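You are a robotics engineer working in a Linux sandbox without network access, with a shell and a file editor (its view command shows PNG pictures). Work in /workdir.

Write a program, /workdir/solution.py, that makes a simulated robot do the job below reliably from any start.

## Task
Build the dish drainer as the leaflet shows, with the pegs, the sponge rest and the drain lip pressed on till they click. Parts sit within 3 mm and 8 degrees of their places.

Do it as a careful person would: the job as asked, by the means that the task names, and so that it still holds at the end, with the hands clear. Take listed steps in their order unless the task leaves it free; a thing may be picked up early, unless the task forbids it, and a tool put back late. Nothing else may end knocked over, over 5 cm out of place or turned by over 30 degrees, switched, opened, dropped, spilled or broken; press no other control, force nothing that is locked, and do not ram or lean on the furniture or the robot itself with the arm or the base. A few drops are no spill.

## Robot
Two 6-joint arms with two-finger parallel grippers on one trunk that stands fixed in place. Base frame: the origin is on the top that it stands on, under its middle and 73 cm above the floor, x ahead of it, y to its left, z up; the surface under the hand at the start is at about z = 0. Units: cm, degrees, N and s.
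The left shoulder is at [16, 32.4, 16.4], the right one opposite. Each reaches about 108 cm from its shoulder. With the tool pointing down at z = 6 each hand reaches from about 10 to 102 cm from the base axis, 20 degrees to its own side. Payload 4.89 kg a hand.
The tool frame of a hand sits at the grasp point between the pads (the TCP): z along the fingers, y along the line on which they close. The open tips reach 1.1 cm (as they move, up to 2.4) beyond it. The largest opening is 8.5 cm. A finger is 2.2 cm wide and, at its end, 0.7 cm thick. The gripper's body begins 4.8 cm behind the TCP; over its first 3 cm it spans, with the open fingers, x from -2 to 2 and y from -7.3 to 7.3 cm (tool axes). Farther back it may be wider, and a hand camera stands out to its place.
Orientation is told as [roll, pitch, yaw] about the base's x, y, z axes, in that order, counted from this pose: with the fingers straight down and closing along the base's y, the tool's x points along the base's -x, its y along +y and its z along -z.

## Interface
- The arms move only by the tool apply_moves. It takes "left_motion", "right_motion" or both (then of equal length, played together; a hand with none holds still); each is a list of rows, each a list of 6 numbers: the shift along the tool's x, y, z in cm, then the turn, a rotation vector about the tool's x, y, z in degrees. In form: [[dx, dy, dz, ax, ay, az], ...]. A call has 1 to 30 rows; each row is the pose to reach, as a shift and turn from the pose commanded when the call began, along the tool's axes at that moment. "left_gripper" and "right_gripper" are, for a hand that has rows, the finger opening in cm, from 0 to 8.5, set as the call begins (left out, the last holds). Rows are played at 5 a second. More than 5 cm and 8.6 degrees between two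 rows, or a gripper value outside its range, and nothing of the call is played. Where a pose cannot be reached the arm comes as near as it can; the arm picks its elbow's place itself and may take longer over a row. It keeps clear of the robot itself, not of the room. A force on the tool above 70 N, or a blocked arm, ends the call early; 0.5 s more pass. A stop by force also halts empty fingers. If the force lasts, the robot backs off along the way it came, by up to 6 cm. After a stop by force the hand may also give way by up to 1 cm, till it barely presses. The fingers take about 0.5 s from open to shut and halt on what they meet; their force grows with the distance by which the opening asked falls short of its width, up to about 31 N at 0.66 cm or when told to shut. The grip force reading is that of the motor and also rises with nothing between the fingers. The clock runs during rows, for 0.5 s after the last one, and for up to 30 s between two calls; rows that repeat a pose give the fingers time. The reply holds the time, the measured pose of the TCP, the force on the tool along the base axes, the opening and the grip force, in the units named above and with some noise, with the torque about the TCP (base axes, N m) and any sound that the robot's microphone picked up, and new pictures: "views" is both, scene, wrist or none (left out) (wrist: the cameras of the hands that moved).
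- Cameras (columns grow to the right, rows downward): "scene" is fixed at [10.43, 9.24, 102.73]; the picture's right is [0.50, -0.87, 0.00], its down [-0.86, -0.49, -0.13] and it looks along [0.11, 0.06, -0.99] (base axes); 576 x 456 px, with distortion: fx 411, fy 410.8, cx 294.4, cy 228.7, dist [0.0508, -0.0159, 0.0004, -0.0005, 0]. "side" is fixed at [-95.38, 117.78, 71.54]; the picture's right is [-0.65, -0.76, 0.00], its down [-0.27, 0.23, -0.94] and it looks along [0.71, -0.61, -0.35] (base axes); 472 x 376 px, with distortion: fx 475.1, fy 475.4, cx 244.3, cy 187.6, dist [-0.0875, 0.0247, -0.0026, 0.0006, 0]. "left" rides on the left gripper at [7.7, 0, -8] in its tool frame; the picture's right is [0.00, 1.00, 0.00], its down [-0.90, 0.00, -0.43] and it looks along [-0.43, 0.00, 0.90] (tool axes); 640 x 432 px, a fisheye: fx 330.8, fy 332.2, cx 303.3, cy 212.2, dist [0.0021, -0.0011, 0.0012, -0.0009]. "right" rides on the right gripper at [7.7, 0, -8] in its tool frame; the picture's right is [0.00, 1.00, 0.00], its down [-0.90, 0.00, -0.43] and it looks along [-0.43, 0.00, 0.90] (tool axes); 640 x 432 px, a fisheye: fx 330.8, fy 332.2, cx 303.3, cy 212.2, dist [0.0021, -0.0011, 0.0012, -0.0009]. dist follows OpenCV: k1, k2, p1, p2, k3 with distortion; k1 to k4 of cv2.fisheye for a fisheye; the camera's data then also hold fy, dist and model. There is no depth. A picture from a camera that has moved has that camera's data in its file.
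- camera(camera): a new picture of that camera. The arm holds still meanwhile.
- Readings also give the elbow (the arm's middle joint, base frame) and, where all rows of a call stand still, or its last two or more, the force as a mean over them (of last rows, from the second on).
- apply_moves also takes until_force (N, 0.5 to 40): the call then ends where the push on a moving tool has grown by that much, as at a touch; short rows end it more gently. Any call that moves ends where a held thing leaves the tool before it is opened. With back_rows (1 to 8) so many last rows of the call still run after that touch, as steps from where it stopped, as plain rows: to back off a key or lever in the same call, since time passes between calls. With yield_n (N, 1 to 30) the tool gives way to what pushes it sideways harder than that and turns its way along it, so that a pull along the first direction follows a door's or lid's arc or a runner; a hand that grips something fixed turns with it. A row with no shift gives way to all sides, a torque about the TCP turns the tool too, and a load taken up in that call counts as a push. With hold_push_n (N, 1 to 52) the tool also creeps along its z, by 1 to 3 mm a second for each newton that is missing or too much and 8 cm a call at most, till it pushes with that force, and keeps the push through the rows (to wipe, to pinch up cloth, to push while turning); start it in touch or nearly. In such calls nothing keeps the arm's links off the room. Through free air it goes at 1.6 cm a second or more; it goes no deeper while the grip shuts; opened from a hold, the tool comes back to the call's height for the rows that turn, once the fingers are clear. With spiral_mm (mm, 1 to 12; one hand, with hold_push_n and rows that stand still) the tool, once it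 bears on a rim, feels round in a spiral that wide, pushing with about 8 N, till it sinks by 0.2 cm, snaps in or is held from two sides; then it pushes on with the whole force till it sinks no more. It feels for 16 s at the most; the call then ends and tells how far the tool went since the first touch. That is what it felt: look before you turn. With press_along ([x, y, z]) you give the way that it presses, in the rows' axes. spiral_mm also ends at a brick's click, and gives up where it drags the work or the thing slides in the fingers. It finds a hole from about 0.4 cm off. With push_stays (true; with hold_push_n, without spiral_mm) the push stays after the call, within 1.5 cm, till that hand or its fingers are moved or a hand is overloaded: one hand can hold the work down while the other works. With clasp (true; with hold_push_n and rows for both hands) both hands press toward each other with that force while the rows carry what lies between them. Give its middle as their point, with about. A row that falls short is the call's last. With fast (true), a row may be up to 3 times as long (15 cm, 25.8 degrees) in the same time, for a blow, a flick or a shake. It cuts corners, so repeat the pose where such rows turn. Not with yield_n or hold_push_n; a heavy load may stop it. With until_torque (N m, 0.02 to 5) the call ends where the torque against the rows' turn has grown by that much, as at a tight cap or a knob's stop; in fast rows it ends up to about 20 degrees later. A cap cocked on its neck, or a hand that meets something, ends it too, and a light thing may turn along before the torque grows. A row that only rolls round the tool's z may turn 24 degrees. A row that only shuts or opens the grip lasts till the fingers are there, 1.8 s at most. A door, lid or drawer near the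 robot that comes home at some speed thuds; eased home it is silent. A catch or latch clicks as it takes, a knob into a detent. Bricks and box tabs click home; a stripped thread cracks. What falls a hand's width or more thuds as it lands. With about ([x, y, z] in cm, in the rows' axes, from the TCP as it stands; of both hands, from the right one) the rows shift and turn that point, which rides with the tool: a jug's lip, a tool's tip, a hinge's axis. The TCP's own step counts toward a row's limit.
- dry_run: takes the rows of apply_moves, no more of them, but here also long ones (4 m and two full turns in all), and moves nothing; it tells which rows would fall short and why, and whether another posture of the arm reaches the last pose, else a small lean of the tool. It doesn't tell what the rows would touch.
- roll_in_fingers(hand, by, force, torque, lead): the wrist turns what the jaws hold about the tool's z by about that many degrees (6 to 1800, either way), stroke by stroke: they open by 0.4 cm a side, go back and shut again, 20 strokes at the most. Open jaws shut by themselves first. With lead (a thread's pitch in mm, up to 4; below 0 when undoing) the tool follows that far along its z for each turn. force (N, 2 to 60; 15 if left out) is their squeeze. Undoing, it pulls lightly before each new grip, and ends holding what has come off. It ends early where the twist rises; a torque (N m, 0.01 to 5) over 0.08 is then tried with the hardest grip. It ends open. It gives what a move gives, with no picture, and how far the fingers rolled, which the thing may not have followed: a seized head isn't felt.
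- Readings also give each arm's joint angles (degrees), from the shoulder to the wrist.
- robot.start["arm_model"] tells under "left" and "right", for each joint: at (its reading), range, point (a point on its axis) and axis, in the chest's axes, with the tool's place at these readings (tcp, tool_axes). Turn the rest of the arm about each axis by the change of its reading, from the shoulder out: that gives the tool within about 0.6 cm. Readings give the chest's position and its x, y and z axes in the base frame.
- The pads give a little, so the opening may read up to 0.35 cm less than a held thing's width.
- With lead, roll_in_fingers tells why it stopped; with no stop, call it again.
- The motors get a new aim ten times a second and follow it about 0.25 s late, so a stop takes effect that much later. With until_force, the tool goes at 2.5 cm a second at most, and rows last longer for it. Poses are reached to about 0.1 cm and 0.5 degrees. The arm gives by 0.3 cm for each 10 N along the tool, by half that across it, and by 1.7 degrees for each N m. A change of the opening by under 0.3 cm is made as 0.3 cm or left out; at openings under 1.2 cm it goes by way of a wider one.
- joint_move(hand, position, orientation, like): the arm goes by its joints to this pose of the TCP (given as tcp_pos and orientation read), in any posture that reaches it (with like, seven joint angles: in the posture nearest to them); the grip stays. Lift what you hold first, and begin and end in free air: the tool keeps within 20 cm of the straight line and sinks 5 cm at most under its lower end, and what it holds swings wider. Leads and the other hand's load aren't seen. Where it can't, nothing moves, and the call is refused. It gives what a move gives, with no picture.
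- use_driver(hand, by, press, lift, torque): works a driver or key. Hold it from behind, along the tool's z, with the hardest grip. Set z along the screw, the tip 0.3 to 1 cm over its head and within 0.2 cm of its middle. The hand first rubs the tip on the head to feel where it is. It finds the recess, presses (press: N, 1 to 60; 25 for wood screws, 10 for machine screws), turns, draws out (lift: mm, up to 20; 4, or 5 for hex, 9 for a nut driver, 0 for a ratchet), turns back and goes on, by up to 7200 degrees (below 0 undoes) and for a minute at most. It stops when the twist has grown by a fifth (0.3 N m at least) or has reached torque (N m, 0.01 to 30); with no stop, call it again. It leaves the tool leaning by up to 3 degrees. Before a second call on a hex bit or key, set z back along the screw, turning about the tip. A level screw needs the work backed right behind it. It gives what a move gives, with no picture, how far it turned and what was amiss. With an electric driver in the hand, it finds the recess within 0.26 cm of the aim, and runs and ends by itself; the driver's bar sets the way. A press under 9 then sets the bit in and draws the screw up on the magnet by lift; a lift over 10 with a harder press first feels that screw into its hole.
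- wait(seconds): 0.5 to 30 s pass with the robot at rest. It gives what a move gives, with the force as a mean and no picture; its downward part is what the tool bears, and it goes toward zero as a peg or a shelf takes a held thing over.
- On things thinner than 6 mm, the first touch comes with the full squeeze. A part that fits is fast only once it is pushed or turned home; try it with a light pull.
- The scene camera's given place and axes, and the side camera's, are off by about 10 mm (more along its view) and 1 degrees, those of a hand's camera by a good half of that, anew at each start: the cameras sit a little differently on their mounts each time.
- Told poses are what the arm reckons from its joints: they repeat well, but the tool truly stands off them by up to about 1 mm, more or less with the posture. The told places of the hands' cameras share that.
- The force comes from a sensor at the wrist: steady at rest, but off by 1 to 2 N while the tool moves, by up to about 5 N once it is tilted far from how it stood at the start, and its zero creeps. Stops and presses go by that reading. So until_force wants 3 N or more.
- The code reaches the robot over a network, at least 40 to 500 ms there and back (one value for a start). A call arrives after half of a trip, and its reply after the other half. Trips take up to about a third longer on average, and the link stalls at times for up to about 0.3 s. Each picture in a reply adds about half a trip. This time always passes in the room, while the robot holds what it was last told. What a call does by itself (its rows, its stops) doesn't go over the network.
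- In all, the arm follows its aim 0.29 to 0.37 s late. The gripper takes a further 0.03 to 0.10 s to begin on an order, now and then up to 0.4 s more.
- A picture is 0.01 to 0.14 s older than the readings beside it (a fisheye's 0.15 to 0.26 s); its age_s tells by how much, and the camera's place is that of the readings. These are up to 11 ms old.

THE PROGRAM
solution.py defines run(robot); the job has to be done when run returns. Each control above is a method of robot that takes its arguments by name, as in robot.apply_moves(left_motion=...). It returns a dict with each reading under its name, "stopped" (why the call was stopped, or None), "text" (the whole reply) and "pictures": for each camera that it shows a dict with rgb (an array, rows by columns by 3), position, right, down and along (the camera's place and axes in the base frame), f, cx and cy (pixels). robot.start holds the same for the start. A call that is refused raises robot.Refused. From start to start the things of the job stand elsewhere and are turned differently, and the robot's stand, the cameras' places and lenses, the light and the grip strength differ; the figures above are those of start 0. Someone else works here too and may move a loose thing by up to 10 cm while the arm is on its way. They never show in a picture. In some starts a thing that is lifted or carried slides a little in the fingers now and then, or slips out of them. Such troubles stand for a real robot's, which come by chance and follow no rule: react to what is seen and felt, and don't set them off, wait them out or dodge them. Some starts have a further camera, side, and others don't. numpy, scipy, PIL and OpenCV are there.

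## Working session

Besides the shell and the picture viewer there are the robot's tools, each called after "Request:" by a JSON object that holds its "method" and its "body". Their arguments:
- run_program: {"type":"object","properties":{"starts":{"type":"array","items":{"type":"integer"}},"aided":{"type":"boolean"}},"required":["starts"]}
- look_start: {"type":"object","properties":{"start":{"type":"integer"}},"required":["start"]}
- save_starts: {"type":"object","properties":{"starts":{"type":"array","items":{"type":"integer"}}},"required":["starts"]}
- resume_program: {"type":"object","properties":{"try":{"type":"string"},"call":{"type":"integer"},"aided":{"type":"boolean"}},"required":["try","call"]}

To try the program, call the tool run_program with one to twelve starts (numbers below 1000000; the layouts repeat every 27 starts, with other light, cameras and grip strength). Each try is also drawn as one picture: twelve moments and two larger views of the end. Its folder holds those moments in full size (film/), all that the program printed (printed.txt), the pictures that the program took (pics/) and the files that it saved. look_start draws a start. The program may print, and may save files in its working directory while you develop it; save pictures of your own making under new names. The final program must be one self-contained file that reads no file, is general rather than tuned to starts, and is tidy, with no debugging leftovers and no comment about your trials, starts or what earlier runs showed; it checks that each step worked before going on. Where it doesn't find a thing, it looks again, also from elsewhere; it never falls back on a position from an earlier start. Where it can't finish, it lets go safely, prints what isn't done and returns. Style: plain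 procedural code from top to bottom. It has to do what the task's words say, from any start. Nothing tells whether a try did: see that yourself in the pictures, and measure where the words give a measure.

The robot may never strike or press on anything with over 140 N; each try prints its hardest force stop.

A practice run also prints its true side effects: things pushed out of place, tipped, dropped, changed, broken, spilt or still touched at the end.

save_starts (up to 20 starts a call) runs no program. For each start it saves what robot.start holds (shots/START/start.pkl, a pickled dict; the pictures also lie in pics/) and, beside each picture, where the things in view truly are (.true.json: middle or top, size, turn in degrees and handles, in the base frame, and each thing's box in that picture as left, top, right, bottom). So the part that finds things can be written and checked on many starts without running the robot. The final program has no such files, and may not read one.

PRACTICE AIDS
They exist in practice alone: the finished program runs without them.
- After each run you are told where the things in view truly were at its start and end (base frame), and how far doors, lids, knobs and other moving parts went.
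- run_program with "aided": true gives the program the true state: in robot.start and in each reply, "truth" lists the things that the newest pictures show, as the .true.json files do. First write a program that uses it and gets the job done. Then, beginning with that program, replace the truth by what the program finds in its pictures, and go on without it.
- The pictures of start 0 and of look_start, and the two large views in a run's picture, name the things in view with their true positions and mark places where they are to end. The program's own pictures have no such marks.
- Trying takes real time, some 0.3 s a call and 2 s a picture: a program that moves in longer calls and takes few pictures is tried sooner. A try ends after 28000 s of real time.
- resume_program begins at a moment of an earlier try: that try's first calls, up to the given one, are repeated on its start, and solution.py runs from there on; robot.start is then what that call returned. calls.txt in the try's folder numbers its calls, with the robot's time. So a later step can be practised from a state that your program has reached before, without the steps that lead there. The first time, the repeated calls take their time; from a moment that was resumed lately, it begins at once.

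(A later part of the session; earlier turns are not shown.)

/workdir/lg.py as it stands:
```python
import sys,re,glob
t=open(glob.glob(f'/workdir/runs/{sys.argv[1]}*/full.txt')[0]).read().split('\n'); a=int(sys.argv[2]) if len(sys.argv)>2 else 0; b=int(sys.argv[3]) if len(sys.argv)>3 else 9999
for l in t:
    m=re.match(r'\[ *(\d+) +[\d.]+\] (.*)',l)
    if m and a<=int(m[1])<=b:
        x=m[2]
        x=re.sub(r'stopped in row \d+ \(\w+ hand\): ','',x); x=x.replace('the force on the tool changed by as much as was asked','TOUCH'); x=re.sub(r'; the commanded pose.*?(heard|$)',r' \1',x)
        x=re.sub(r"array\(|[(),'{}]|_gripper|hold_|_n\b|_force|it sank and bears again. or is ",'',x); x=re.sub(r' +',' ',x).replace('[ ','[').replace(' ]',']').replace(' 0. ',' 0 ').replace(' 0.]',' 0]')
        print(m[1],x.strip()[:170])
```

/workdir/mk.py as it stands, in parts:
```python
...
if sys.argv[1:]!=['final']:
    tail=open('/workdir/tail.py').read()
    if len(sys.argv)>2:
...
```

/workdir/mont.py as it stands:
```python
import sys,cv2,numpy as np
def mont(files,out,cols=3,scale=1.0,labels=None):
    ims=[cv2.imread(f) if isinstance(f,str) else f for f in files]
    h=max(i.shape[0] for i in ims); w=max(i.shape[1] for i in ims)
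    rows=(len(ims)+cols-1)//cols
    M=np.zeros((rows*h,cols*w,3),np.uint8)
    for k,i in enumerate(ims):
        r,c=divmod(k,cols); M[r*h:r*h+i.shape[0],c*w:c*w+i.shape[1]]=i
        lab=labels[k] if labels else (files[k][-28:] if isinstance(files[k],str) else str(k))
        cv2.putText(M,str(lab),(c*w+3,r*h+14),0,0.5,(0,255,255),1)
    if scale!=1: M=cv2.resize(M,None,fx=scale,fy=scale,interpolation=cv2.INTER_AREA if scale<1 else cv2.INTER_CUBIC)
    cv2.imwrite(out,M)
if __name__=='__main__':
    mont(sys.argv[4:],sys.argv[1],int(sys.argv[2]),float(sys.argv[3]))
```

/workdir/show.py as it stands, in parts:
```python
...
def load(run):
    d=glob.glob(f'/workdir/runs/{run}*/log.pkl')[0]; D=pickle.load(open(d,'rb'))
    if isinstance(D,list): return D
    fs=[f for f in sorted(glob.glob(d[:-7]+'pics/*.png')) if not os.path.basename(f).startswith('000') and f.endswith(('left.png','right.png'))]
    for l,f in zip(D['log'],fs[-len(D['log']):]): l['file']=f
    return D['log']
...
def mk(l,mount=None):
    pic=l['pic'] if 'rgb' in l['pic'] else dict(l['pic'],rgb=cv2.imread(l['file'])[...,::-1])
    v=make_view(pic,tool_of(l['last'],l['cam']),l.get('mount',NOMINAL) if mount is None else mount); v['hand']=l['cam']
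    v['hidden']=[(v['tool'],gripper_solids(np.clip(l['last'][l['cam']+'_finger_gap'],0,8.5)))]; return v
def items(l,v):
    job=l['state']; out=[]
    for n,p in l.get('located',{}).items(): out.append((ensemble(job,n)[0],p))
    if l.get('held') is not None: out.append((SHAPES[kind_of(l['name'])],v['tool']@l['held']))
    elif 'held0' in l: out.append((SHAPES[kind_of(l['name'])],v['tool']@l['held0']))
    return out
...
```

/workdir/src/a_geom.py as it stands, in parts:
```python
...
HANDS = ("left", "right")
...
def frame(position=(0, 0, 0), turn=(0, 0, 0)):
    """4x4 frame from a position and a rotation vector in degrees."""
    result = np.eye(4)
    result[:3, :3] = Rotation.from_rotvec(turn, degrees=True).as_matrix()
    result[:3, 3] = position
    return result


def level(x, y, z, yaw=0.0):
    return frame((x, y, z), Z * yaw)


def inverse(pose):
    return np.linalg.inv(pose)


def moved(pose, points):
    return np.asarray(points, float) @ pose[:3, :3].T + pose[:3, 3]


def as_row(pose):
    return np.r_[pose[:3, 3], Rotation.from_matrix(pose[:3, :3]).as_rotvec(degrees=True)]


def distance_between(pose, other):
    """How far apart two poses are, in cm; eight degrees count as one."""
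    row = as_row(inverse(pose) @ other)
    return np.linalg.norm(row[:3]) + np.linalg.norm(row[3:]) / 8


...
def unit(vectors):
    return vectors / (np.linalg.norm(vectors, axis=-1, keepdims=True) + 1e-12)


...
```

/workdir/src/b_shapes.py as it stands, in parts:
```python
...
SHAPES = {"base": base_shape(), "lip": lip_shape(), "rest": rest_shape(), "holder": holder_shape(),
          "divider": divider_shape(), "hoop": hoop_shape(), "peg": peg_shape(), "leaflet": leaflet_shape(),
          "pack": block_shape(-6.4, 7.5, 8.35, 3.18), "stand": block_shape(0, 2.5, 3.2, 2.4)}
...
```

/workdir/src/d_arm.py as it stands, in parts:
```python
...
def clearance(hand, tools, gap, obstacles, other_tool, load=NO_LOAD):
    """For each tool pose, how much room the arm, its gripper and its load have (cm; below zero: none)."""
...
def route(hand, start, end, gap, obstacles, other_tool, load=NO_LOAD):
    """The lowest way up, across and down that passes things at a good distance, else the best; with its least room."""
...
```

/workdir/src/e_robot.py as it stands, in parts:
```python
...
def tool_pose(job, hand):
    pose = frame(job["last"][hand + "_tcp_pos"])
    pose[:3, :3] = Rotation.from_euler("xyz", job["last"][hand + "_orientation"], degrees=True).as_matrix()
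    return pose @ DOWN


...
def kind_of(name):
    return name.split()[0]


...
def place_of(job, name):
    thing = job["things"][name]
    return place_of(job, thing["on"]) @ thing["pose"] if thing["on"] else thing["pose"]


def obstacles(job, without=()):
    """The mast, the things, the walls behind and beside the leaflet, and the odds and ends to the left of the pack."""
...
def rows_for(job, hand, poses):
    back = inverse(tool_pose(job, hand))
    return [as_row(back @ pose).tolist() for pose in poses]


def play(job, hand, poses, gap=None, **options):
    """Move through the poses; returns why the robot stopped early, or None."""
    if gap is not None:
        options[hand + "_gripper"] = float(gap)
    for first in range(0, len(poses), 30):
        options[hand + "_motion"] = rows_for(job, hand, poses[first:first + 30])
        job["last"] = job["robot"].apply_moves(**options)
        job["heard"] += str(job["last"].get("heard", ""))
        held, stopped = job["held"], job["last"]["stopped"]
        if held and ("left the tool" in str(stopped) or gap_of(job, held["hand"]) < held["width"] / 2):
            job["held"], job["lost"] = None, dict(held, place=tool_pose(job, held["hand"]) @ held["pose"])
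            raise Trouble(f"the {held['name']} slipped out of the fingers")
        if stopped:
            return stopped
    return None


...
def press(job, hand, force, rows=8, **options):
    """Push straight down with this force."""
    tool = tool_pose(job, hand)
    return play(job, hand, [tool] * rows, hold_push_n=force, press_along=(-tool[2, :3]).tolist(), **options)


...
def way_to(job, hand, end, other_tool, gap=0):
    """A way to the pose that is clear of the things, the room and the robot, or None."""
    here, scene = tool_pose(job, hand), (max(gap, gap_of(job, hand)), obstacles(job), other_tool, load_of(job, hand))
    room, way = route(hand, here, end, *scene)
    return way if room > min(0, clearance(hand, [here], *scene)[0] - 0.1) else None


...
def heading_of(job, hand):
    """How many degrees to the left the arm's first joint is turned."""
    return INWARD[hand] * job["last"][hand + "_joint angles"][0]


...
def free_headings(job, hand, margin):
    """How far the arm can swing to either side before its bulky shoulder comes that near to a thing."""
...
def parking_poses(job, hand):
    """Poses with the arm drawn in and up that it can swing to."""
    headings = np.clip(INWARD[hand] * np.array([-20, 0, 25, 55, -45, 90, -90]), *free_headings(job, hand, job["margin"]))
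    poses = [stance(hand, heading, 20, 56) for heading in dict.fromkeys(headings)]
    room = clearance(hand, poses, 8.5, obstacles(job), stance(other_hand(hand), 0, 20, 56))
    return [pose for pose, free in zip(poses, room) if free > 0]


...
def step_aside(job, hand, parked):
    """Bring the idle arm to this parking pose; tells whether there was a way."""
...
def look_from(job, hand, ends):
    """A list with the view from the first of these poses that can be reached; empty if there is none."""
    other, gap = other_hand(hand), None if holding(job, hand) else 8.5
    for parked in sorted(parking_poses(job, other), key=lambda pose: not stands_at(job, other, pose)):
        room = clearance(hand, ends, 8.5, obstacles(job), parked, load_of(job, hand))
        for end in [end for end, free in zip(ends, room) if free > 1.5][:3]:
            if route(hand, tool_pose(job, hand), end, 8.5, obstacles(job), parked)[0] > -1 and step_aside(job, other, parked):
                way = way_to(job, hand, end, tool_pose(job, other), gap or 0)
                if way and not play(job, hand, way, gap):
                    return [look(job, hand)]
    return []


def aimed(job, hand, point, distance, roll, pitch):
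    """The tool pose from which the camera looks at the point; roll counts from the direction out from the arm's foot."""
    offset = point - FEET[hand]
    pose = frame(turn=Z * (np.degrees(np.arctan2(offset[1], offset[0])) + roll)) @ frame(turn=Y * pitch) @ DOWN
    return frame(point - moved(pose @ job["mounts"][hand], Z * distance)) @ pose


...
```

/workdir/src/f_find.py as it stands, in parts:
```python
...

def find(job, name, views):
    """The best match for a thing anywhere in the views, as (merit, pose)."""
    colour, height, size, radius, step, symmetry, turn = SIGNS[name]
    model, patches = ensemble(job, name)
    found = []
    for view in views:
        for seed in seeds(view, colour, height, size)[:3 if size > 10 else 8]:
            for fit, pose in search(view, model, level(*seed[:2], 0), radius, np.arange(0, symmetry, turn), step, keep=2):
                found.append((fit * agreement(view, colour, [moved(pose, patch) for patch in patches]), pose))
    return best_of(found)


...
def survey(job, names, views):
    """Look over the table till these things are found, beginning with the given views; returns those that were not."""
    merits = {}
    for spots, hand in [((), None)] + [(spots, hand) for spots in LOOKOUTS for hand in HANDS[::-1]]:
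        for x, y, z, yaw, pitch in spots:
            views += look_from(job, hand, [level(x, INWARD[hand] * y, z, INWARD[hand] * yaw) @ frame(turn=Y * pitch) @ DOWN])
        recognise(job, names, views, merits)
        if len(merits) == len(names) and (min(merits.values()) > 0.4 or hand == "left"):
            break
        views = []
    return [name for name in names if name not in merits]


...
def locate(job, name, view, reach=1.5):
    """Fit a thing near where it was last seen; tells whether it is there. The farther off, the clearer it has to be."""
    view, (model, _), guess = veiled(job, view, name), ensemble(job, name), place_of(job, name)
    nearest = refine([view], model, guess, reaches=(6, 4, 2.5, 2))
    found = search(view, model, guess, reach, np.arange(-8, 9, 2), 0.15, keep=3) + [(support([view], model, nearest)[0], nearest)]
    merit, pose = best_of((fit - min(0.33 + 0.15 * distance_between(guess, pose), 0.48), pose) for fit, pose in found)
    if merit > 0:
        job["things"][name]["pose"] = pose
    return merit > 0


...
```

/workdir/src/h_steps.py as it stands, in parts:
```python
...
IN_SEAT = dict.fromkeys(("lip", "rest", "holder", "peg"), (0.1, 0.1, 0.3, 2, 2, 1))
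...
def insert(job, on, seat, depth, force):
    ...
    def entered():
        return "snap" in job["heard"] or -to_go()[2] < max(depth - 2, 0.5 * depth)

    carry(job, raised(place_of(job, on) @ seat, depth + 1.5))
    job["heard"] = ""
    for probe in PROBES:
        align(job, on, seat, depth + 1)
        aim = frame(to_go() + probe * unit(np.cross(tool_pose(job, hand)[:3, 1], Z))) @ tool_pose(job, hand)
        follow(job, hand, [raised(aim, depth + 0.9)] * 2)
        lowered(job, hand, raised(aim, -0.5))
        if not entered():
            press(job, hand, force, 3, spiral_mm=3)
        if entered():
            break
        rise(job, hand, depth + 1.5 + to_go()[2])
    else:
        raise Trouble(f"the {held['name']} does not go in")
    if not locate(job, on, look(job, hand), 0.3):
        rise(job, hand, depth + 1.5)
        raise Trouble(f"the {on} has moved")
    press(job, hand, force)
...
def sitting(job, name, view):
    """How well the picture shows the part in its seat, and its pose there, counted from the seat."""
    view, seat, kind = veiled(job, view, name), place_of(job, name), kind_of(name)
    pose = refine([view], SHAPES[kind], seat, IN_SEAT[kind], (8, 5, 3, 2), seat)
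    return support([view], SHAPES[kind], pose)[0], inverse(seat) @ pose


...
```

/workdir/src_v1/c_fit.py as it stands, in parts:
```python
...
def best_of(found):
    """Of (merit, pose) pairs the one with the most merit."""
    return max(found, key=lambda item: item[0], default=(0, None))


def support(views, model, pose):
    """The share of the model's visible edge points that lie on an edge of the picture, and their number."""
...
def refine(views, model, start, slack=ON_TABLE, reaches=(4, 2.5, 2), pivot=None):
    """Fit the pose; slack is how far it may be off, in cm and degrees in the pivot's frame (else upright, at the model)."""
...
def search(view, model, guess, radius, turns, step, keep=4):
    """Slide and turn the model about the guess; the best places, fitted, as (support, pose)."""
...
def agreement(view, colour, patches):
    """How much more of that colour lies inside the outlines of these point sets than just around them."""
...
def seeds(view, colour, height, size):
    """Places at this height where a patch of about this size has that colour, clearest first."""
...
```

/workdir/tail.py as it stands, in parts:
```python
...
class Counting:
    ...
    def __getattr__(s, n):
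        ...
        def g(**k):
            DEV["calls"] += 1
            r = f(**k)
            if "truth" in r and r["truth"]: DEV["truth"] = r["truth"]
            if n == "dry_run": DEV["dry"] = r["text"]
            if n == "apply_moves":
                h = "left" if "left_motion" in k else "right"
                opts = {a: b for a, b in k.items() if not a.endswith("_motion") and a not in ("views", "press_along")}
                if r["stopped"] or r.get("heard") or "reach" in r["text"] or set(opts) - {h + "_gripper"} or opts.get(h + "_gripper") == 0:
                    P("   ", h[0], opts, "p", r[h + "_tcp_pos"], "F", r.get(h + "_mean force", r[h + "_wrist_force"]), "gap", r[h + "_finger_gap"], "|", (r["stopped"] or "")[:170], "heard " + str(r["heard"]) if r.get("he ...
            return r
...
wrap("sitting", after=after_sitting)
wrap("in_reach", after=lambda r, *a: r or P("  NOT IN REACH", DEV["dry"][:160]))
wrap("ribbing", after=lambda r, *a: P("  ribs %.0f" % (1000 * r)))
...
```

View /workdir/runs/017_start14/film.png

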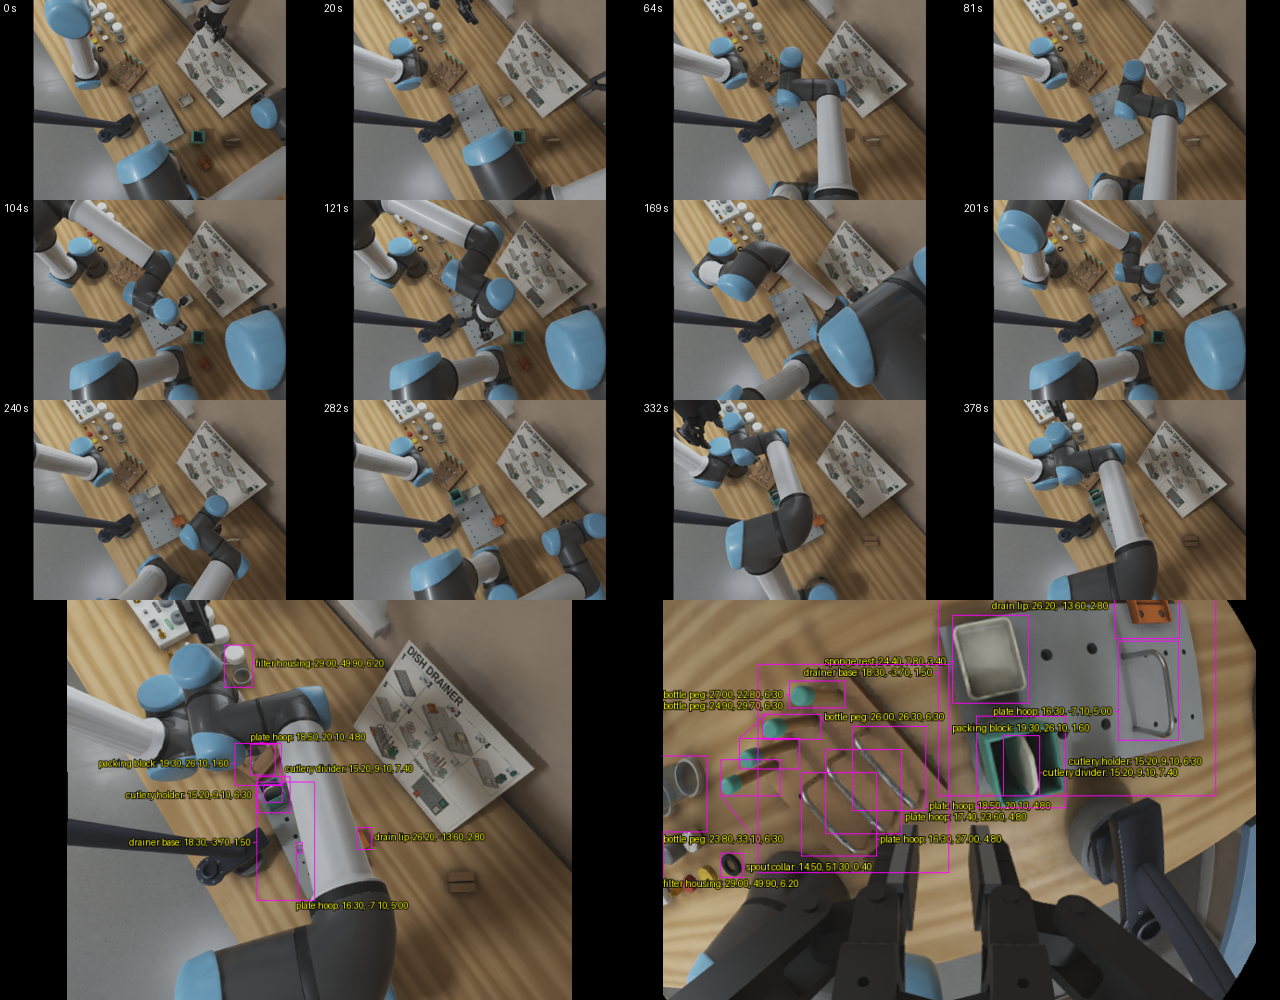

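```bash
cd /workdir && cat > solution.py <<'E'
import numpy as np
def run(robot):
    A=[-7.5*k for k in range(1,28)]
    wrap=[[0,0,0,0,0,(a+180)%360-180] for a in A]; un=[[0,0,0,0,0,a] for a in A]
    for n,r in (("wrapped",wrap),("unwrapped",un),("wrapped thin",wrap[2::3]),("unwrapped thin",un[2::3])):
        try: print(n, robot.dry_run(right_motion=r)["text"][:300])
        except robot.Refused as e: print(n,"refused",e)
    r=robot.apply_moves(right_motion=wrap); print(r["text"][:200], r["right_orientation"], r["right_joint angles"], r["time_s"], r["stopped"])
    r=robot.apply_moves(right_motion=[[0,0,0,0,0,-a] for a in A]); print(r["text"][:200], r["right_orientation"], r["right_joint angles"], r["time_s"], r["stopped"])
    print(r.keys())
E
```

```text
(no output)
```

Request:
{"method": "run_program", "body": {"starts": [0]}}

```text
start 0: the program ran to its end; ended at 13 s after 6 calls; force stops 0; side effects: none; picture: runs/018_start0/film.png
truly, at the start (base frame, cm): drainer base middle [16.5, 20.5, 1.5], turned 15.0 degrees; plate hoop middle [27.6, 56.2, 4.8], turned -100.0 degrees; plate hoop middle [27.0, 52.7, 4.8], turned -100.0 degrees; plate hoop middle [26.4, 49.1, 4.8], turned -100.0 degrees; plate hoop middle [25.8, 45.6, 4.8], turned -100.0 degrees; cutlery holder middle [11.6, -16.8, 4.3], turned 92.0 degrees; cutlery divider middle [25.8, -16.0, 5.4], turned -110.0 degrees; bottle peg middle [36.5, 54.7, 6.3], turned 80.0 degrees; bottle peg middle [35.9, 51.1, 6.3], turned 80.0 degrees; bottle peg middle [35.3, 47.6, 6.3], turned 80.0 degrees; bottle peg middle [34.6, 44.0, 6.3], turned 80.0 degrees; sponge rest middle [30.7, -3.4, 1.4], turned 148.0 degrees; drain lip middle [39.2, 14.3, 0.8], turned -82.0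 degrees; packing block middle [29.2, 50.5, 1.6], turned -100.0 degrees; drainer leaflet middle [55.3, 16.8, 13.3], turned -86.0 degrees; filter housing middle [29.0, 74.9, 6.2], turned 90.0 degrees
truly, at the end (base frame, cm): drainer base middle [16.5, 20.5, 1.5], turned 15.0 degrees; plate hoop middle [27.6, 56.2, 4.8], turned -100.0 degrees; plate hoop middle [27.0, 52.7, 4.8], turned -100.0 degrees; plate hoop middle [26.4, 49.1, 4.8], turned -100.0 degrees; plate hoop middle [25.8, 45.6, 4.8], turned -100.0 degrees; cutlery holder middle [11.6, -16.8, 4.3], turned 92.0 degrees; cutlery divider middle [25.8, -16.0, 5.4], turned -110.0 degrees; bottle peg middle [36.5, 54.7, 6.3], turned 80.0 degrees; bottle peg middle [35.9, 51.1, 6.3], turned 80.0 degrees; bottle peg middle [35.3, 47.6, 6.3], turned 80.0 degrees; bottle peg middle [34.6, 44.0, 6.3], turned 80.0 degrees; sponge rest middle [30.7, -3.4, 1.4], turned 148.0 degrees; drain lip middle [39.2, 14.3, 0.8], turned -82.0 degrees; packing block middle [29.2, 50.5, 1.6], turned -100.0 degrees; drainer leaflet middle [55.3, 16.8, 13.3], turned -86.0 degrees; filter housing middle [29.0, 74.9, 6.2], turned 90.0 degrees
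wrapped right hand would fall short: row 25, 26, 27 (row 25: joint 6 at its end (1 is at the shoulder); short by 0.2 cm and 36.0 degrees; another posture of the arm reaches the last pose)
unwrapped every row is in reach
wrapped thin right hand would fall short: row 9 (row 9: joint 6 at its end (1 is at the shoulder); short by 0.1 cm and 21.0 degrees; another posture of the arm reaches the last pose)
unwrapped thin every row is in reach
time_s: 6.9
left_tcp_pos: [32.14, 49.91, 29.71]
left_orientation: [0.0, 0.1, 0.0]
left_wrist_force: [0.0, -0.4, 0.3]
left_moment: [0.05, 0.0, 0.0]
left_finger_gap: 8.53
left_grasp_force: 0.2
left_join [0.2, -0.1, -157.7] [39.0, 5.3, 0.0, 86.6, 91.7, 90.2, -163.3] 6.9 None
time_s: 13.2
left_tcp_pos: [32.14, 49.91, 29.71]
left_orientation: [0.0, 0.1, 0.0]
left_wrist_force: [-0.3, -0.2, 0.3]
left_moment: [0.03, -0.04, 0.0]
left_finger_gap: 8.53
left_grasp_force: 0.1
left_ [0.1, -0.1, 0.2] [38.9, 5.1, 0.0, 87.0, 92.2, 90.0, 38.8] 13.2 None
dict_keys(['stopped', 'text', 'time_s', 'left_tcp_pos', 'left_orientation', 'left_wrist_force', 'left_moment', 'left_finger_gap', 'left_grasp_force', 'left_joint angles', 'left_elbow', 'right_tcp_pos', 'right_orientation', 'right_wrist_force', 'right_moment', 'right_finger_gap', 'right_grasp_force', 'right_joint angles', 'right_elbow', "right joints allow a turn about the tool's z of", 'chest position', 'chest axes', 'pictures'])
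```

```bash
cd /workdir && python lg.py 017_start0 150 240 | cut -c1-200; cat t13.py; python t13.py 017_start0; python t13.py 017_start2
```

```text
150 l push: 10 p [26.96 28.58 13.25] F [-1.2 -0.27 8.74] gap 0.36 |
153 sitting divider 0.61 [-0. 0 0. -0. -0.56 0.01]
153 ===== hoop 1 cpu 187
154 NOT IN REACH left hand would fall short: row 19 20 21 row 19: joint 6 at its end 1 is at the shoulder; short by 5.4 cm and 163.0 degrees; another posture of the arm rea
155 NOT IN REACH left hand would fall short: row 23 24 row 23: joint 6 at its end 1 is at the shoulder; short by 1.3 cm and 171.0 degrees; another posture of the arm reaches
156 NOT IN REACH left hand would fall short: row 21 22 23 row 21: joint 6 at its end 1 is at the shoulder; short by 2.0 cm and 170.0 degrees; another posture of the arm rea
157 pick hoop 1 left lean 0 w 0.6 cost 1.9
159 locate pack True [35.53 49.37 0 -99.88 0] moved [0.03 -0.01 -0.28] sup 0.72 486
161 l until: 6 p [27.61 56.21 10.55] F [0.73 0.16 0.0] gap 2.21 |
162 locate pack True [35.56 49.33 0 -99.92 0] moved [0.04 0.04 -0.04] sup 0.69 402
163 l left: 0.0 p [27.61 56.21 10.56] F [0.78 0.01 0.23] gap 0.6 |
166 held [0. 0.05 0 0.15 0 -0.08] tip [0. 0.02 -0.] sup 0.73 57
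166 TRUE-prior tool axes [-0.03 0.03 -0.01] tilt 0 prior tilt 0.1
166 locate base True [16.4 20.59 0 15.48 0] moved [0.02 0.02 0.07] sup 0.91 171
169 l until: 4 p [2.84 18.34 10.74] F [0.5 0.7 1.9] gap 0.57 | TOUCH
170 locate base True [16.39 20.61 0 15.46 0] moved [-0.01 0.02 -0.03] sup 0.89 152
171 l push: 10 p [2.85 18.33 10.73] F [-0.23 2.56 8.65] gap 0.57 |
173 sitting hoop 1 0.64 [0.02 0 0. -0.01 0.03 0.3]
175 sitting hoop 1 0.65 [0.01 0 -0. -0. 0.11 0.3]
175 ===== hoop 2 cpu 191
176 pick hoop 2 left lean 10 w 0.6 cost 1.9
178 locate pack True [35.46 49.39 0 -99.8 0] moved [-0.04 -0.12 0.12] sup 0.70 301
180 l until: 6 p [27.17 52.65 10.45] F [0.65 -0.01 -0.38] gap 2.08 |
181 locate pack True [35.5 49.39 0 -100.01 0] moved [-0.01 0.05 -0.21] sup 0.57 226
182 l left: 0.0 p [27.17 52.65 10.46] F [0.25 -0.08 0.02] gap 0.6 |
185 held [-0. -0. -0. 0.33 -0. 0.37] tip [0. -0.07 -0.] sup 0.56 53
185 TRUE-prior tool axes [-0.08 -0.05 -0.04] tilt 0 prior tilt 0.1
185 locate base True [16.4 20.63 0 15.44 0] moved [0.02 0.02 -0.02] sup 0.89 164
188 l until: 4 p [6.03 19.08 11.63] F [1.0 0.5 -0.2] gap 0.57 | TOUCH
189 l push: 10 spiral_mm: 3 p [5.39 19.58 10.03] F [0.06 2.24 6.96] gap 0.57 | held from two sides
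190 locate base True [16.43 20.58 0 15.44 0] moved [0.01 -0.05 0] sup 0.87 142
191 l push: 10 p [5.45 19.35 9.86] F [1.0 -1.0 7.39] gap 0.57 |
193 sitting hoop 2 0.37 [-0.03 -0. 0 -0. -0.21 -0.02]
195 sitting hoop 2 0.32 [0.05 -0. -0. 0 0.63 -0.09]
195 ===== hoop 3 cpu 193
196 pick hoop 3 left lean 10 w 0.6 cost 1.9
198 locate pack True [35.48 49.38 0 -99.84 0] moved [0.02 -0.02 0.17] sup 0.76 234
200 l until: 6 p [26.59 49.09 10.51] F [0.9 0.36 0.41] gap 2.08 |
201 locate pack True [35.51 49.36 0 -100.06 0] moved [0.01 0.03 -0.22] sup 0.64 179
202 l left: 0.0 p [26.59 49.1 10.51] F [0.96 0.56 0.76] gap 0.6 |
205 held [-0. -0. -0. 0.29 -0. 0.34] tip [0. -0.06 -0.] sup 0.56 52
205 TRUE-prior tool axes [-0.05 -0.04 -0.01] tilt 0 prior tilt 0.2
205 locate base True [16.42 20.57 0 15.38 0] moved [-0.01 -0.01 -0.06] sup 0.86 158
208 l until: 4 p [9.34 19.93 10.72] F [1.0 1.2 1.9] gap 0.6 | TOUCH
209 locate base True [16.4 20.58 0 15.41 0] moved [-0.02 0.02 0.03] sup 0.82 137
210 l push: 10 p [9.37 19.92 10.72] F [-0.16 2.65 8.43] gap 0.6 |
212 sitting hoop 3 0.64 [-0.04 -0. 0 0. 0.04 0.21]
214 sitting hoop 3 0.57 [-0.04 -0. 0 0. -0.05 0.23]
214 ===== hoop 4 cpu 196
215 pick hoop 4 left lean 10 w 0.6 cost 1.9
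217 locate pack True [35.48 49.4 0 -99.68 0] moved [-0.04 -0.04 0.38] sup 0.74 206
219 l until: 6 p [26.02 45.53 10.46] F [0.61 0.09 0.24] gap 2.08 |
220 locate pack True [35.49 49.37 0 -99.85 0] moved [0.03 0.02 -0.17] sup 0.70 165
221 l left: 0.0 p [26.02 45.53 10.47] F [0.17 0.11 0.68] gap 0.6 |
224 held [-0. 0.03 -0. 0.78 -0. 0.25] tip [0. -0.11 -0.] sup 0.60 47
224 TRUE-prior tool axes [-0.14 -0.06 0.03] tilt 0 prior tilt 0.3
224 locate base True [16.42 20.61 0 15.44 0] moved [0.02 0.02 0.03] sup 0.86 143
227 l until: 4 p [12.6 20.8 12.09] F [1.2 0.6 1.7] gap 0.6 | TOUCH
228 l push: 10 spiral_mm: 3 p [12.34 20.73 10.62] F [0.53 0.72 7.16] gap 0.6 | held from two sides
229 locate base True [16.43 20.6 0 15.47 0] moved [0.01 -0.01 0.03] sup 0.81 137
230 l push: 10 p [12.4 20.7 10.6] F [-0.39 2.53 8.84] gap 0.6 |
232 sitting hoop 4 0.59 [-0.05 -0. 0 0. 0.38 0.25]
234 sitting hoop 4 0.60 [-0.03 0 0. -0. 0.34 0.31]
234 ===== peg 1 cpu 199
235 pick peg 1 left lean 0 w 1.6 cost 1.1
237 locate pack True [35.51 49.38 0 -99.75 0] moved [-0.01 0.02 0.11] sup 0.77 245
239 l until: 6 p [36.43 54.71 12.76] F [0.81 0.6 0.82] gap 3.07 |
240 locate pack True [35.5 49.37 0 -99.91 0] moved [0.01 -0.01 -0.16] sup 0.69 264
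from show import *
L=load(sys.argv[1]); seen=None
for l in L:
    if l.get('truth'):
        b=[t for t in l['truth'] if t['name']=='drainer base']
        if not b: continue
        B=level(*b[0]['centre'][:2],0,b[0]['yaw'])
        o=[(tuple(moved(inverse(B),t['centre']).round(1).tolist()),t['tilt']) for t in l['truth'] if 'hoop' in t['name'] and np.abs(moved(inverse(B),t['centre'])[:2]).max()<15 and t['centre'][2]<6]
        o=sorted(o)
        if o!=seen and o: print(l['call'],o); seen=o
170 [((-13.7, 1.4, 5.1), 1)]
173 [((-13.8, 1.4, 5.0), 0)]
190 [((-13.8, 1.4, 5.0), 0), ((-10.6, 1.6, 5.2), 4)]
193 [((-13.8, 1.4, 5.0), 0), ((-10.7, 1.5, 5.1), 4)]
209 [((-13.8, 1.4, 5.0), 0), ((-10.7, 1.5, 5.1), 4), ((-7.0, 1.5, 5.0), 0)]
229 [((-13.8, 1.4, 5.0), 0), ((-10.7, 1.5, 5.1), 4), ((-7.0, 1.5, 5.0), 0), ((-3.7, 1.5, 5.1), 2)]
232 [((-13.8, 1.4, 5.0), 0), ((-10.7, 1.5, 5.1), 4), ((-7.0, 1.5, 5.0), 0), ((-3.6, 1.5, 5.0), 0)]
141 [((-3.7, 1.5, 5.0), 0)]
160 [((-13.8, 1.5, 5.0), 0), ((-3.7, 1.5, 5.0), 0)]
179 [((-13.8, 1.5, 5.0), 0), ((-7.1, 1.6, 5.1), 0), ((-3.7, 1.5, 5.0), 0)]
182 [((-13.8, 1.5, 5.0), 0), ((-7.1, 1.6, 5.0), 0), ((-3.7, 1.5, 5.0), 0)]
198 [((-13.8, 1.5, 5.0), 0), ((-10.5, 1.5, 5.0), 0), ((-7.1, 1.6, 5.0), 0), ((-3.7, 1.5, 5.0), 0)]
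```

```bash
cd /workdir && python lg.py 017_start0 0 70 | cut -c1-160; python show.py 017_start0 | cut -c1-900; cat dev.py | head -40; cat t4.py
```

```text
12 find pack 0.42 [36.77 48.84 0 -100.26 0]
12 find stand 0.28 [30.51 -1.96 0 51.75 0]
12 find base 0.72 [15.71 21.5 0 14.11 0]
12 find leaflet 0.84 [55.79 16.95 0 -87.37 0]
12 mount False right [7.66 0.09 -8. -19.98 -20.07 88.37] base [15.71 21.5 0 14.11 0]
12 find base 0.00 None
12 find base 0.00 None
19 find base 0.73 [17.28 19.34 0 13.88 0]
31 mount True right [7.23 -0.45 -7.69 -19.45 -20.09 87.75] base [16.55 20.52 0 14.84 0]
43 mount True left [7.95 0.3 -8.26 -20.45 -19.02 87.44] base [16.53 20.56 0 14.89 0]
43 find pack 0.46 [35.53 49.42 0 -99.35 0]
43 find holder 0.46 [11.56 -16.8 0 3.6 0]
43 find rest 0.70 [30.98 -3.12 0 148.47 0]
43 find lip 0.68 [39.12 14.37 0 -83.12 0]
43 find stand 0.29 [28.72 72.19 0 86.67 0]
50 find pack 0.42 [35.51 49.37 0 -99.78 0]
50 find holder 0.48 [11.46 -16.76 0 1.3 0]
50 find stand 0.19 [29.76 66.7 0 69.53 0]
57 find pack 0.48 [35.54 49.4 0 -99.6 0]
57 find holder 0.69 [11.55 -16.71 0 1.85 0]
57 find stand 0.64 [25.78 -15.9 0 70.72 0]
57 ===== lip cpu 179
59 pick lip right lean 0 w 5.4 cost 3.9
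61 locate lip True [39.27 14.29 0 -82.58 0] moved [0.1 0.14 0.54] sup 0.80 153
63 r until: 6 p [40.74 14.47 2.46] F [0.8 0.16 0.17] gap 6.92 |
64 locate lip True [39.3 14.31 0 -82.53 0] moved [-0.02 0.03 0.04] sup 0.78 152
65 r right: 0.0 p [40.74 14.47 2.47] F [0.78 0.1 0.6] gap 5.41 |
68 held [0.05 0.01 -0.04 -0.18 -0.13 -0.17] tip [0.04 0.01 -0.04] sup 0.80 146
68 TRUE-prior tool axes [0.15 -0.01 -0.02] tilt 0 prior tilt 0.1
68 locate base True [16.51 20.54 0 14.78 0] moved [-0.02 -0.02 -0.1] sup 0.85 123
2 first_looks ; 4 first_looks ; 6 first_looks ; 8 first_looks ; 10 first_looks ; 12 first_looks ; 15 survey/look_from ; 17 survey/look_from ; 19 survey/look_from ; 22 calibrate_camera/look_from ; 24 calibrate_camera/look_from ; 27 calibrate_camera/look_from ; 29 calibrate_camera/look_from ; 31 calibrate_camera/look_from ; 35 calibrate_camera/look_from ; 37 calibrate_camera/look_from ; 39 calibrate_camera/look_from ; 41 calibrate_camera/look_from ; 43 calibrate_camera/look_from ; 46 survey/look_from ; 48 survey/look_from ; 50 survey/look_from ; 53 survey/look_from ; 55 survey/look_from ; 57 survey/look_from ; 61 assemble/pick lip; 64 assemble/pick lip; 68 insert/align lip; 73 assemble/insert lip; 77 assemble lip; 83 assemble/pick rest; 86 assemble/pick rest; 90 insert/align rest; 95 assemble/insert rest; 99 assemble rest; 102 inspect_holder/look_from holder; 104 inspect_holder/look_from h
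import os
os.environ['OMP_NUM_THREADS']='1'; os.environ['OPENBLAS_NUM_THREADS']='1'
import pickle,glob,time,sys
for f in sorted(glob.glob('/workdir/src/*.py')): exec(compile(open(f).read(),f,'exec'))
from mont import mont
from lay import layout
np.set_printoptions(precision=3,suppress=True,linewidth=170)
def draw(view,items,pad=25,size=400,gam=.75,full=False):
    P=[outline(view,m,p)[1] for m,p in items]; px=np.concatenate(P) if P else np.zeros((0,2))
    if full or not len(px): lo=np.zeros(2,int); hi=np.array([640,432])
    else: lo=np.maximum(px.min(0)-pad,0).astype(int); hi=np.minimum(px.max(0)+pad,(640,432)).astype(int)
    im=view['image'][lo[1]:hi[1],lo[0]:hi[0],::-1]
    scale=size/max(im.shape[:2])
    im=cv2.resize((255*(im/255.)**gam).astype(np.uint8),None,fx=scale,fy=scale,interpolation=cv2.INTER_CUBIC)
    for k,px in enumerate(P):
        for q in (px-lo+.5)*scale-.5: cv2.circle(im,(int(q[0]*16),int(q[1]*16)),11,[(255,0,255),(0,255,0),(255,255,0),(0,0,255)][k%4],-1,cv2.LINE_AA,4)
    return im
NAMES={'base':'drainer base','lip':'drain lip','rest':'sponge rest','holder':'cutlery holder','stand':'slotted block','divider':'cutlery divider','pack':'packing block','leaflet':'drainer leaflet','hoop':'plate hoop','peg':'bottle peg'}
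def true_pose(s,n):
    T=layout(s%27)
    if n=='pack':
        pg=np.mean([t['centre'] for t in T['bottle peg']],0); y=T['plate hoop'][0]['yaw']; hp=np.mean([t['centre'] for t in T['plate hoop']],0)
        P=level(pg[0],pg[1],0,y); return P if (P[:3,1]@(pg-hp))>0 else P@level(0,0,0,180)
    t=T[NAMES[n if n!='stand' else 'divider']][0]; return level(t['centre'][0],t['centre'][1],0,t['yaw'])
from dev import *
def mkjob(s):
    th={n:{'on':None,'pose':true_pose(s,n)} for n in ('base','lip','rest','holder','stand','pack')}
    try: th['leaflet']={'on':None,'pose':true_pose(s,'leaflet')}
    except KeyError: th['leaflet']={'on':None,'pose':level(62,0,0,-90)}
    th['divider']={'on':'stand','pose':level(0,0,.4)}
    for k,x in enumerate(PACK_ROW): th[f'hoop {k}']={'on':'pack','pose':level(x,-9,.4)}
    for k,x in enumerate(PACK_ROW): th[f'peg {k}']={'on':'pack','pose':level(x,0,.4)}
    st=pickle.load(open(f'shots/{s}/start.pkl','rb'))
    return {'things':th,'hands':HANDS,'held':None,'margin':.5,'last':{h+'_joint angles':list(st[h+'_joint angles']) for h in HANDS}}
def put(job,h,T): job['last'][h+'_joint angles'][0]=INWARD[h]*arm_model(h,T[None])['heading'][0]
if __name__=='__main__':
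  for s in eval(sys.argv[1]):
    job=mkjob(s); out=f'{s:2d} '; t0=time.time(); free={k:list(v) for k,v in SEATS.items()}
    for n in ['lip','rest','holder','divider']+[f'hoop {k}' for k in range(4)]+[f'peg {k}' for k in range(4)]:
        k=kind_of(n); seat=max(free[k],key=lambda q:min(np.linalg.norm(moved(place_of(job,'base'),q)-FEET[h]) for h in HANDS)); free[k].remove(seat)
        P=next(plans(job,n,place_of(job,n),seat_poses(job,n,seat),grips(GRIPS[k],20 if k in SHIFTING_GRIPS else 40)),None)
        pk=lambda p:round(np.degrees(np.arctan2(*(-p['parked'][1::-1,0])))*(1 if p['hand']=='right' else -1))
        if P: out+=f"{P['hand'][0].upper()}{P['lean']}{'p%d'%pk(P) if pk(P)!=20 else ''} "
        else:
            P=next(shifting_plans(job,n,seat),None) if k in SHIFTING_GRIPS else []
            out+=f"[{n} "+(f"{P['hand'][0].upper()}{P['lean']} w{P['width']} p{pk(P)} {P['target'][:2,3]}" if P else 'NONE')+'] '
        if P: put(job,P['hand'],P['target']@P['pose']); put(job,other_hand(P['hand']),P['parked'])
        job['things'][n]={'on':'base','pose':level(*seat)}
    print(out,'%.0fs'%(time.time()-t0),flush=True)
```

```bash
cd /workdir && cat > t15.py <<'E'
from show import *
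L=load('017_start0'); l=[l for l in L if l['call']==12][0]; n=[l for l in L if l['call']==15][0]
job=n['state']; job['last']=l['last']; job['things']['base']['pose']=level(15.71,21.5,0,14.11)
print({k:v['pose'] is not None for k,v in job['things'].items()})
for h in HANDS: print(h,heading_of(job,h),free_headings(job,h,2),len(parking_poses(job,h)), tool_pose(job,h)[:3,3])
hand='right'; middle=moved(place_of(job,'base'),(-2,0,2))
print('here',clearance(hand,[tool_pose(job,hand)],8.5,obstacles(job),tool_pose(job,'left')))
for roll, pitch, distance, aside in ((-90, 10, 28, 9), (-25, 25, 35, -9), (-25, 15, 28, 11), (40, 0, 27, -9), (110, 10, 29, 0)):
    ends = [aimed(job, hand, middle, distance + more, roll + turn, pitch + lean) @ frame(Y * aside) for more in (0, 5, 12) for lean in (0, -15, 15, -30) for turn in (0, 20, -20)]
    for p in parking_poses(job,'left'):
        room=clearance(hand,ends,8.5,obstacles(job),p); ok=[e for e,f in zip(ends,room) if f>1.5]
        print(roll,p[:3,3],len(ok),[round(route(hand,tool_pose(job,hand),e,8.5,obstacles(job),p)[0],1) for e in ok[:3]], bool(way_to(job,'left',p,tool_pose(job,hand))))
E
python t15.py
```

```text
{'base': True, 'leaflet': True, 'pack': True, 'holder': False, 'rest': False, 'lip': False, 'stand': False, 'divider': True, 'hoop 1': True, 'peg 1': True, 'hoop 2': True, 'peg 2': True, 'hoop 3': True, 'peg 3': True, 'hoop 4': True, 'peg 4': True}
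left 46.1 (np.float64(-152.9), np.float64(78.1)) 7 [39.85 57.98 49.95]
right 38.7 (np.float64(-123.3), np.float64(123.7)) 4 [24.85 -9.57 49.95]
here [-1.015]
-90 [29.377 36.249 56.   ] 2 [np.float64(-1.0), np.float64(-1.0)] True
-90 [26.  28.6 56. ] 4 [np.float64(-2.7), np.float64(-1.0), np.float64(-5.0)] True
-90 [18.463 21.403 56.   ] 7 [np.float64(-3.6), np.float64(-1.0), np.float64(-2.6)] True
-90 [ 6.495 17.931 56.   ] 13 [np.float64(-1.2), np.float64(-3.1), np.float64(-1.0)] True
-90 [29.617 46.667 56.   ] 0 [] True
-90 [-7.4 22.  56. ] 23 [np.float64(-1.0), np.float64(-1.0), np.float64(-1.0)] True
-90 [23.236 58.807 56.   ] 0 [] True
-25 [29.377 36.249 56.   ] 20 [np.float64(-1.2), np.float64(-1.0), np.float64(-1.0)] True
-25 [26.  28.6 56. ] 14 [np.float64(-1.0), np.float64(-1.0), np.float64(-1.0)] True
-25 [18.463 21.403 56.   ] 9 [np.float64(-1.0), np.float64(-1.0), np.float64(-1.0)] True
-25 [ 6.495 17.931 56.   ] 23 [np.float64(-1.0), np.float64(-1.0), np.float64(-1.0)] True
-25 [29.617 46.667 56.   ] 10 [np.float64(-1.0), np.float64(-1.0), np.float64(-1.0)] True
-25 [-7.4 22.  56. ] 23 [np.float64(-1.0), np.float64(-1.0), np.float64(-1.0)] True
-25 [23.236 58.807 56.   ] 4 [np.float64(-1.0), np.float64(-1.0), np.float64(-1.0)] True
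-25 [29.377 36.249 56.   ] 0 [] True
-25 [26.  28.6 56. ] 0 [] True
-25 [18.463 21.403 56.   ] 0 [] True
-25 [ 6.495 17.931 56.   ] 0 [] True
-25 [29.617 46.667 56.   ] 0 [] True
-25 [-7.4 22.  56. ] 9 [np.float64(-1.0), np.float64(-1.0), np.float64(-1.0)] True
-25 [23.236 58.807 56.   ] 0 [] True
40 [29.377 36.249 56.   ] 30 [np.float64(-1.0), np.float64(-1.0), np.float64(-1.0)] True
40 [26.  28.6 56. ] 29 [np.float64(-1.9), np.float64(-2.7), np.float64(-1.0)] True
40 [18.463 21.403 56.   ] 30 [np.float64(-1.0), np.float64(-2.3), np.float64(-1.0)] True
40 [ 6.495 17.931 56.   ] 31 [np.float64(-1.0), np.float64(-1.0), np.float64(-1.0)] True
40 [29.617 46.667 56.   ] 23 [np.float64(-1.0), np.float64(-1.0), np.float64(-1.0)] True
40 [-7.4 22.  56. ] 36 [np.float64(-1.0), np.float64(-1.0), np.float64(-1.0)] True
40 [23.236 58.807 56.   ] 17 [np.float64(-1.0), np.float64(-1.0), np.float64(-1.0)] True
110 [29.377 36.249 56.   ] 12 [np.float64(-1.0), np.float64(-1.0), np.float64(-1.0)] True
110 [26.  28.6 56. ] 15 [np.float64(-1.9), np.float64(-1.0), np.float64(-1.0)] True
110 [18.463 21.403 56.   ] 17 [np.float64(-4.2), np.float64(-3.8), np.float64(-4.0)] True
110 [ 6.495 17.931 56.   ] 22 [np.float64(-4.5), np.float64(-4.3), np.float64(-4.1)] True
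110 [29.617 46.667 56.   ] 8 [np.float64(-1.0), np.float64(-1.0), np.float64(-1.0)] True
110 [-7.4 22.  56. ] 27 [np.float64(-1.0), np.float64(-1.0), np.float64(-1.0)] True
110 [23.236 58.807 56.   ] 4 [np.float64(-1.0), np.float64(-1.0), np.float64(-1.0)] True
```

```bash
cd /workdir && cat > edit.py <<'E'
def sub(f,a,b,n=1):
    p='/workdir/src/'+f if not f.startswith('/') else f
    s=open(p).read(); assert s.count(a)>=1,(f,a); assert n==0 or s.count(a)==n,(f,a,s.count(a)); open(p,'w').write(s.replace(a,b))
E
python - <<'E'
from edit import sub
sub('e_robot.py','''    back = inverse(tool_pose(job, hand))
    return [as_row(back @ pose).tolist() for pose in poses]
''','''    """The rows that lead through the poses; their turns run on past half a circle."""
    back, rows = inverse(tool_pose(job, hand)), [np.zeros(6)]
    for pose in poses:
        row = as_row(back @ pose)
        if np.linalg.norm(row[3:] - rows[-1][3:]) > 180:
            row[3:] -= 360 * unit(row[3:])
        rows.append(row)
    return np.array(rows[1:]).tolist()
''')
sub('e_robot.py','''    for first in range(0, len(poses), 30):
        options''','''    for first in range(0, max(len(poses) - 1, 1), 29):
        if first and distance_between(tool_pose(job, hand), poses[first]) > 1:
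            return "out of reach"
        options''')
sub('e_robot.py','''            if route(hand, tool_pose(job, hand), end, 8.5, obstacles(job), parked)[0] > -1 and step_aside(job, other, parked):''','''            if way_to(job, hand, end, parked, gap or 0) and step_aside(job, other, parked):''')
sub('f_find.py','''def find(job, name, views):''','''def echoes(name, pose):
    """The pose, and those with which it is easily confused: the pack looks much the same one place along its row."""
    return [pose @ level(x, 0, 0) for x in ((0, -3.6, 3.6) if name == "pack" else (0,))]


def find(job, name, views):''')
sub('f_find.py','''    found = []
    for view in views:
        for seed in seeds(view, colour, height, size)[:3 if size > 10 else 8]:
            for fit, pose in search(view, model, level(*seed[:2], 0), radius, np.arange(0, symmetry, turn), step, keep=2):
                found.append((fit * agreement(view, colour, [moved(pose, patch) for patch in patches]), pose))
    return best_of(found)
''','''
    def judged(view, pose):
        return support([view], model, pose)[0] * agreement(view, colour, [moved(pose, patch) for patch in patches]), pose

    found = []
    for view in views:
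        merit, best = best_of(judged(view, pose) for seed in seeds(view, colour, height, size)[:3 if size > 10 else 8]
                              for _, pose in search(view, model, level(*seed[:2], 0), radius, np.arange(0, symmetry, turn), step, keep=2))
        if merit > 0.1:
            found += [judged(view, refine([view], model, pose)) for pose in echoes(name, best)]
    return best_of(found)
''')
sub('f_find.py','''    nearest = refine([view], model, guess, reaches=(6, 4, 2.5, 2))
    found = search(view, model, guess, reach, np.arange(-8, 9, 2), 0.15, keep=3) + [(support([view], model, nearest)[0], nearest)]
''','''    found = search(view, model, guess, reach, np.arange(-8, 9, 2), 0.15, keep=3)
    for start in [guess] + echoes(name, best_of(found + [(0, guess)])[1])[1:]:
        pose = refine([view], model, start, reaches=(6, 4, 2.5, 2))
        found.append((support([view], model, pose)[0], pose))
''')
sub('f_find.py','''        if len(merits) == len(names) and (min(merits.values()) > 0.4 or hand == "left"):''','''        if len(merits) == len(names) and min(merits.values()) > (0.35 if hand == "left" else 0.4):''')
sub('h_steps.py','''        if not entered():
            press(job, hand, force, 3, spiral_mm=3)
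''','''        if not entered() and kind_of(held["name"]) == "hoop":
            press(job, hand, force, 4)
        if not entered():
            press(job, hand, force, 3, spiral_mm=3)
''')
sub('h_steps.py','''    pose = refine([view], SHAPES[kind], seat, IN_SEAT[kind], (8, 5, 3, 2), seat)
    return support([view], SHAPES[kind], pose)[0], inverse(seat) @ pose
''','''    poses = [refine([view], SHAPES[kind], seat @ frame(turn=Y * lean), IN_SEAT[kind], (8, 5, 3, 2), seat)
             for lean in (np.arange(-4.5, 4.6, 1.5) if kind == "hoop" else [0])]
    return best_of((support([view], SHAPES[kind], pose)[0], inverse(seat) @ pose) for pose in poses)
''')
sub('/workdir/tail.py','''"OUT-OF-REACH" if "out of reach" in r["text"] else "")''','''"OUT-OF-REACH " + r["text"][max(0, r["text"].find("out of reach") - 60):][:260].replace("\\n", " ") if "out of reach" in r["text"] else "")''')
sub('/workdir/tail.py','DEV["dry"][:160]','DEV["dry"][:200]')
E
cat > t16.py <<'E'
from show import *
for run in sys.argv[1:]:
  for l in load(run):
    for n in l.get('located',{}):
        if kind_of(n)=='hoop':
            f,p=sitting(l['state'],n,mk(l)); print(run,l['call'],n,'%.2f'%f,as_row(p))
E
python t16.py 017_start0 017_start2 017_start14
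```

```text
017_start0 173 hoop 1 0.27 [-0.029 -0.001  0.     0.001  1.214  0.123]
017_start0 175 hoop 1 0.50 [ 0.005  0.    -0.    -0.001 -0.009 -0.294]
017_start0 193 hoop 2 0.34 [-0.006  0.001  0.    -0.003  2.043  0.033]
017_start0 195 hoop 2 0.36 [-0.009  0.    -0.001 -0.002  3.886  0.06 ]
017_start0 212 hoop 3 0.34 [ 0.003  0.     0.     0.    -1.397  0.117]
017_start0 214 hoop 3 0.71 [ 0.015 -0.001 -0.001  0.001 -0.996  0.007]
017_start0 232 hoop 4 0.27 [ 0.012 -0.     0.     0.001 -3.374  0.011]
017_start0 234 hoop 4 0.10 [-0.002 -0.    -0.     0.    -0.277  0.003]
017_start2 144 hoop 1 0.26 [ 0.057 -0.001 -0.     0.001  1.057  0.135]
017_start2 146 hoop 1 0.44 [-0.04   0.    -0.     0.002 -1.53   0.199]
017_start2 163 hoop 2 0.30 [ 0.008  0.001  0.    -0.002  1.178 -0.044]
017_start2 165 hoop 2 0.74 [ 0.048 -0.001 -0.     0.003  0.857  0.039]
017_start2 182 hoop 3 0.32 [ 0.025  0.001 -0.    -0.002  1.108  0.001]
017_start2 184 hoop 3 0.53 [-0.021 -0.001 -0.     0.002 -0.373  0.081]
017_start2 201 hoop 4 0.31 [ 0.022  0.    -0.    -0.001  1.124  0.022]
017_start2 203 hoop 4 0.15 [-0.004  0.002  0.    -0.002  5.249 -0.058]
017_start14 137 hoop 1 0.52 [ 0.045 -0.003 -0.     0.009 -0.074  0.089]
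017_start14 139 hoop 1 0.72 [ 0.031 -0.    -0.001 -0.     0.527 -0.164]
```

```bash
cd /workdir && ls runs/017_start0/pics | head -12; ls runs/017_start0/pics | tail -12; python - <<'E'
import pickle
D=pickle.load(open('/workdir/runs/017_start0/log.pkl','rb')); print(len(D['log']),[l['call'] for l in D['log']][-5:], D['log'][-1]['pic'].keys())
E
```

```text
000_left.json
000_left.png
000_right.json
000_right.png
000_scene.json
000_scene.png
000_side.json
000_side.png
002_left.json
002_left.png
005_left.json
005_left.png
339_left.json
339_left.png
343_left.json
343_left.png
349_left.json
349_left.png
353_left.json
353_left.png
355_left.json
355_left.png
355_scene.json
355_scene.png
92 [294, 297, 301, 306, 310] dict_keys(['position', 'right', 'down', 'along', 'f', 'cx', 'cy', 'fy', 'dist', 'model', 'age_s'])
```

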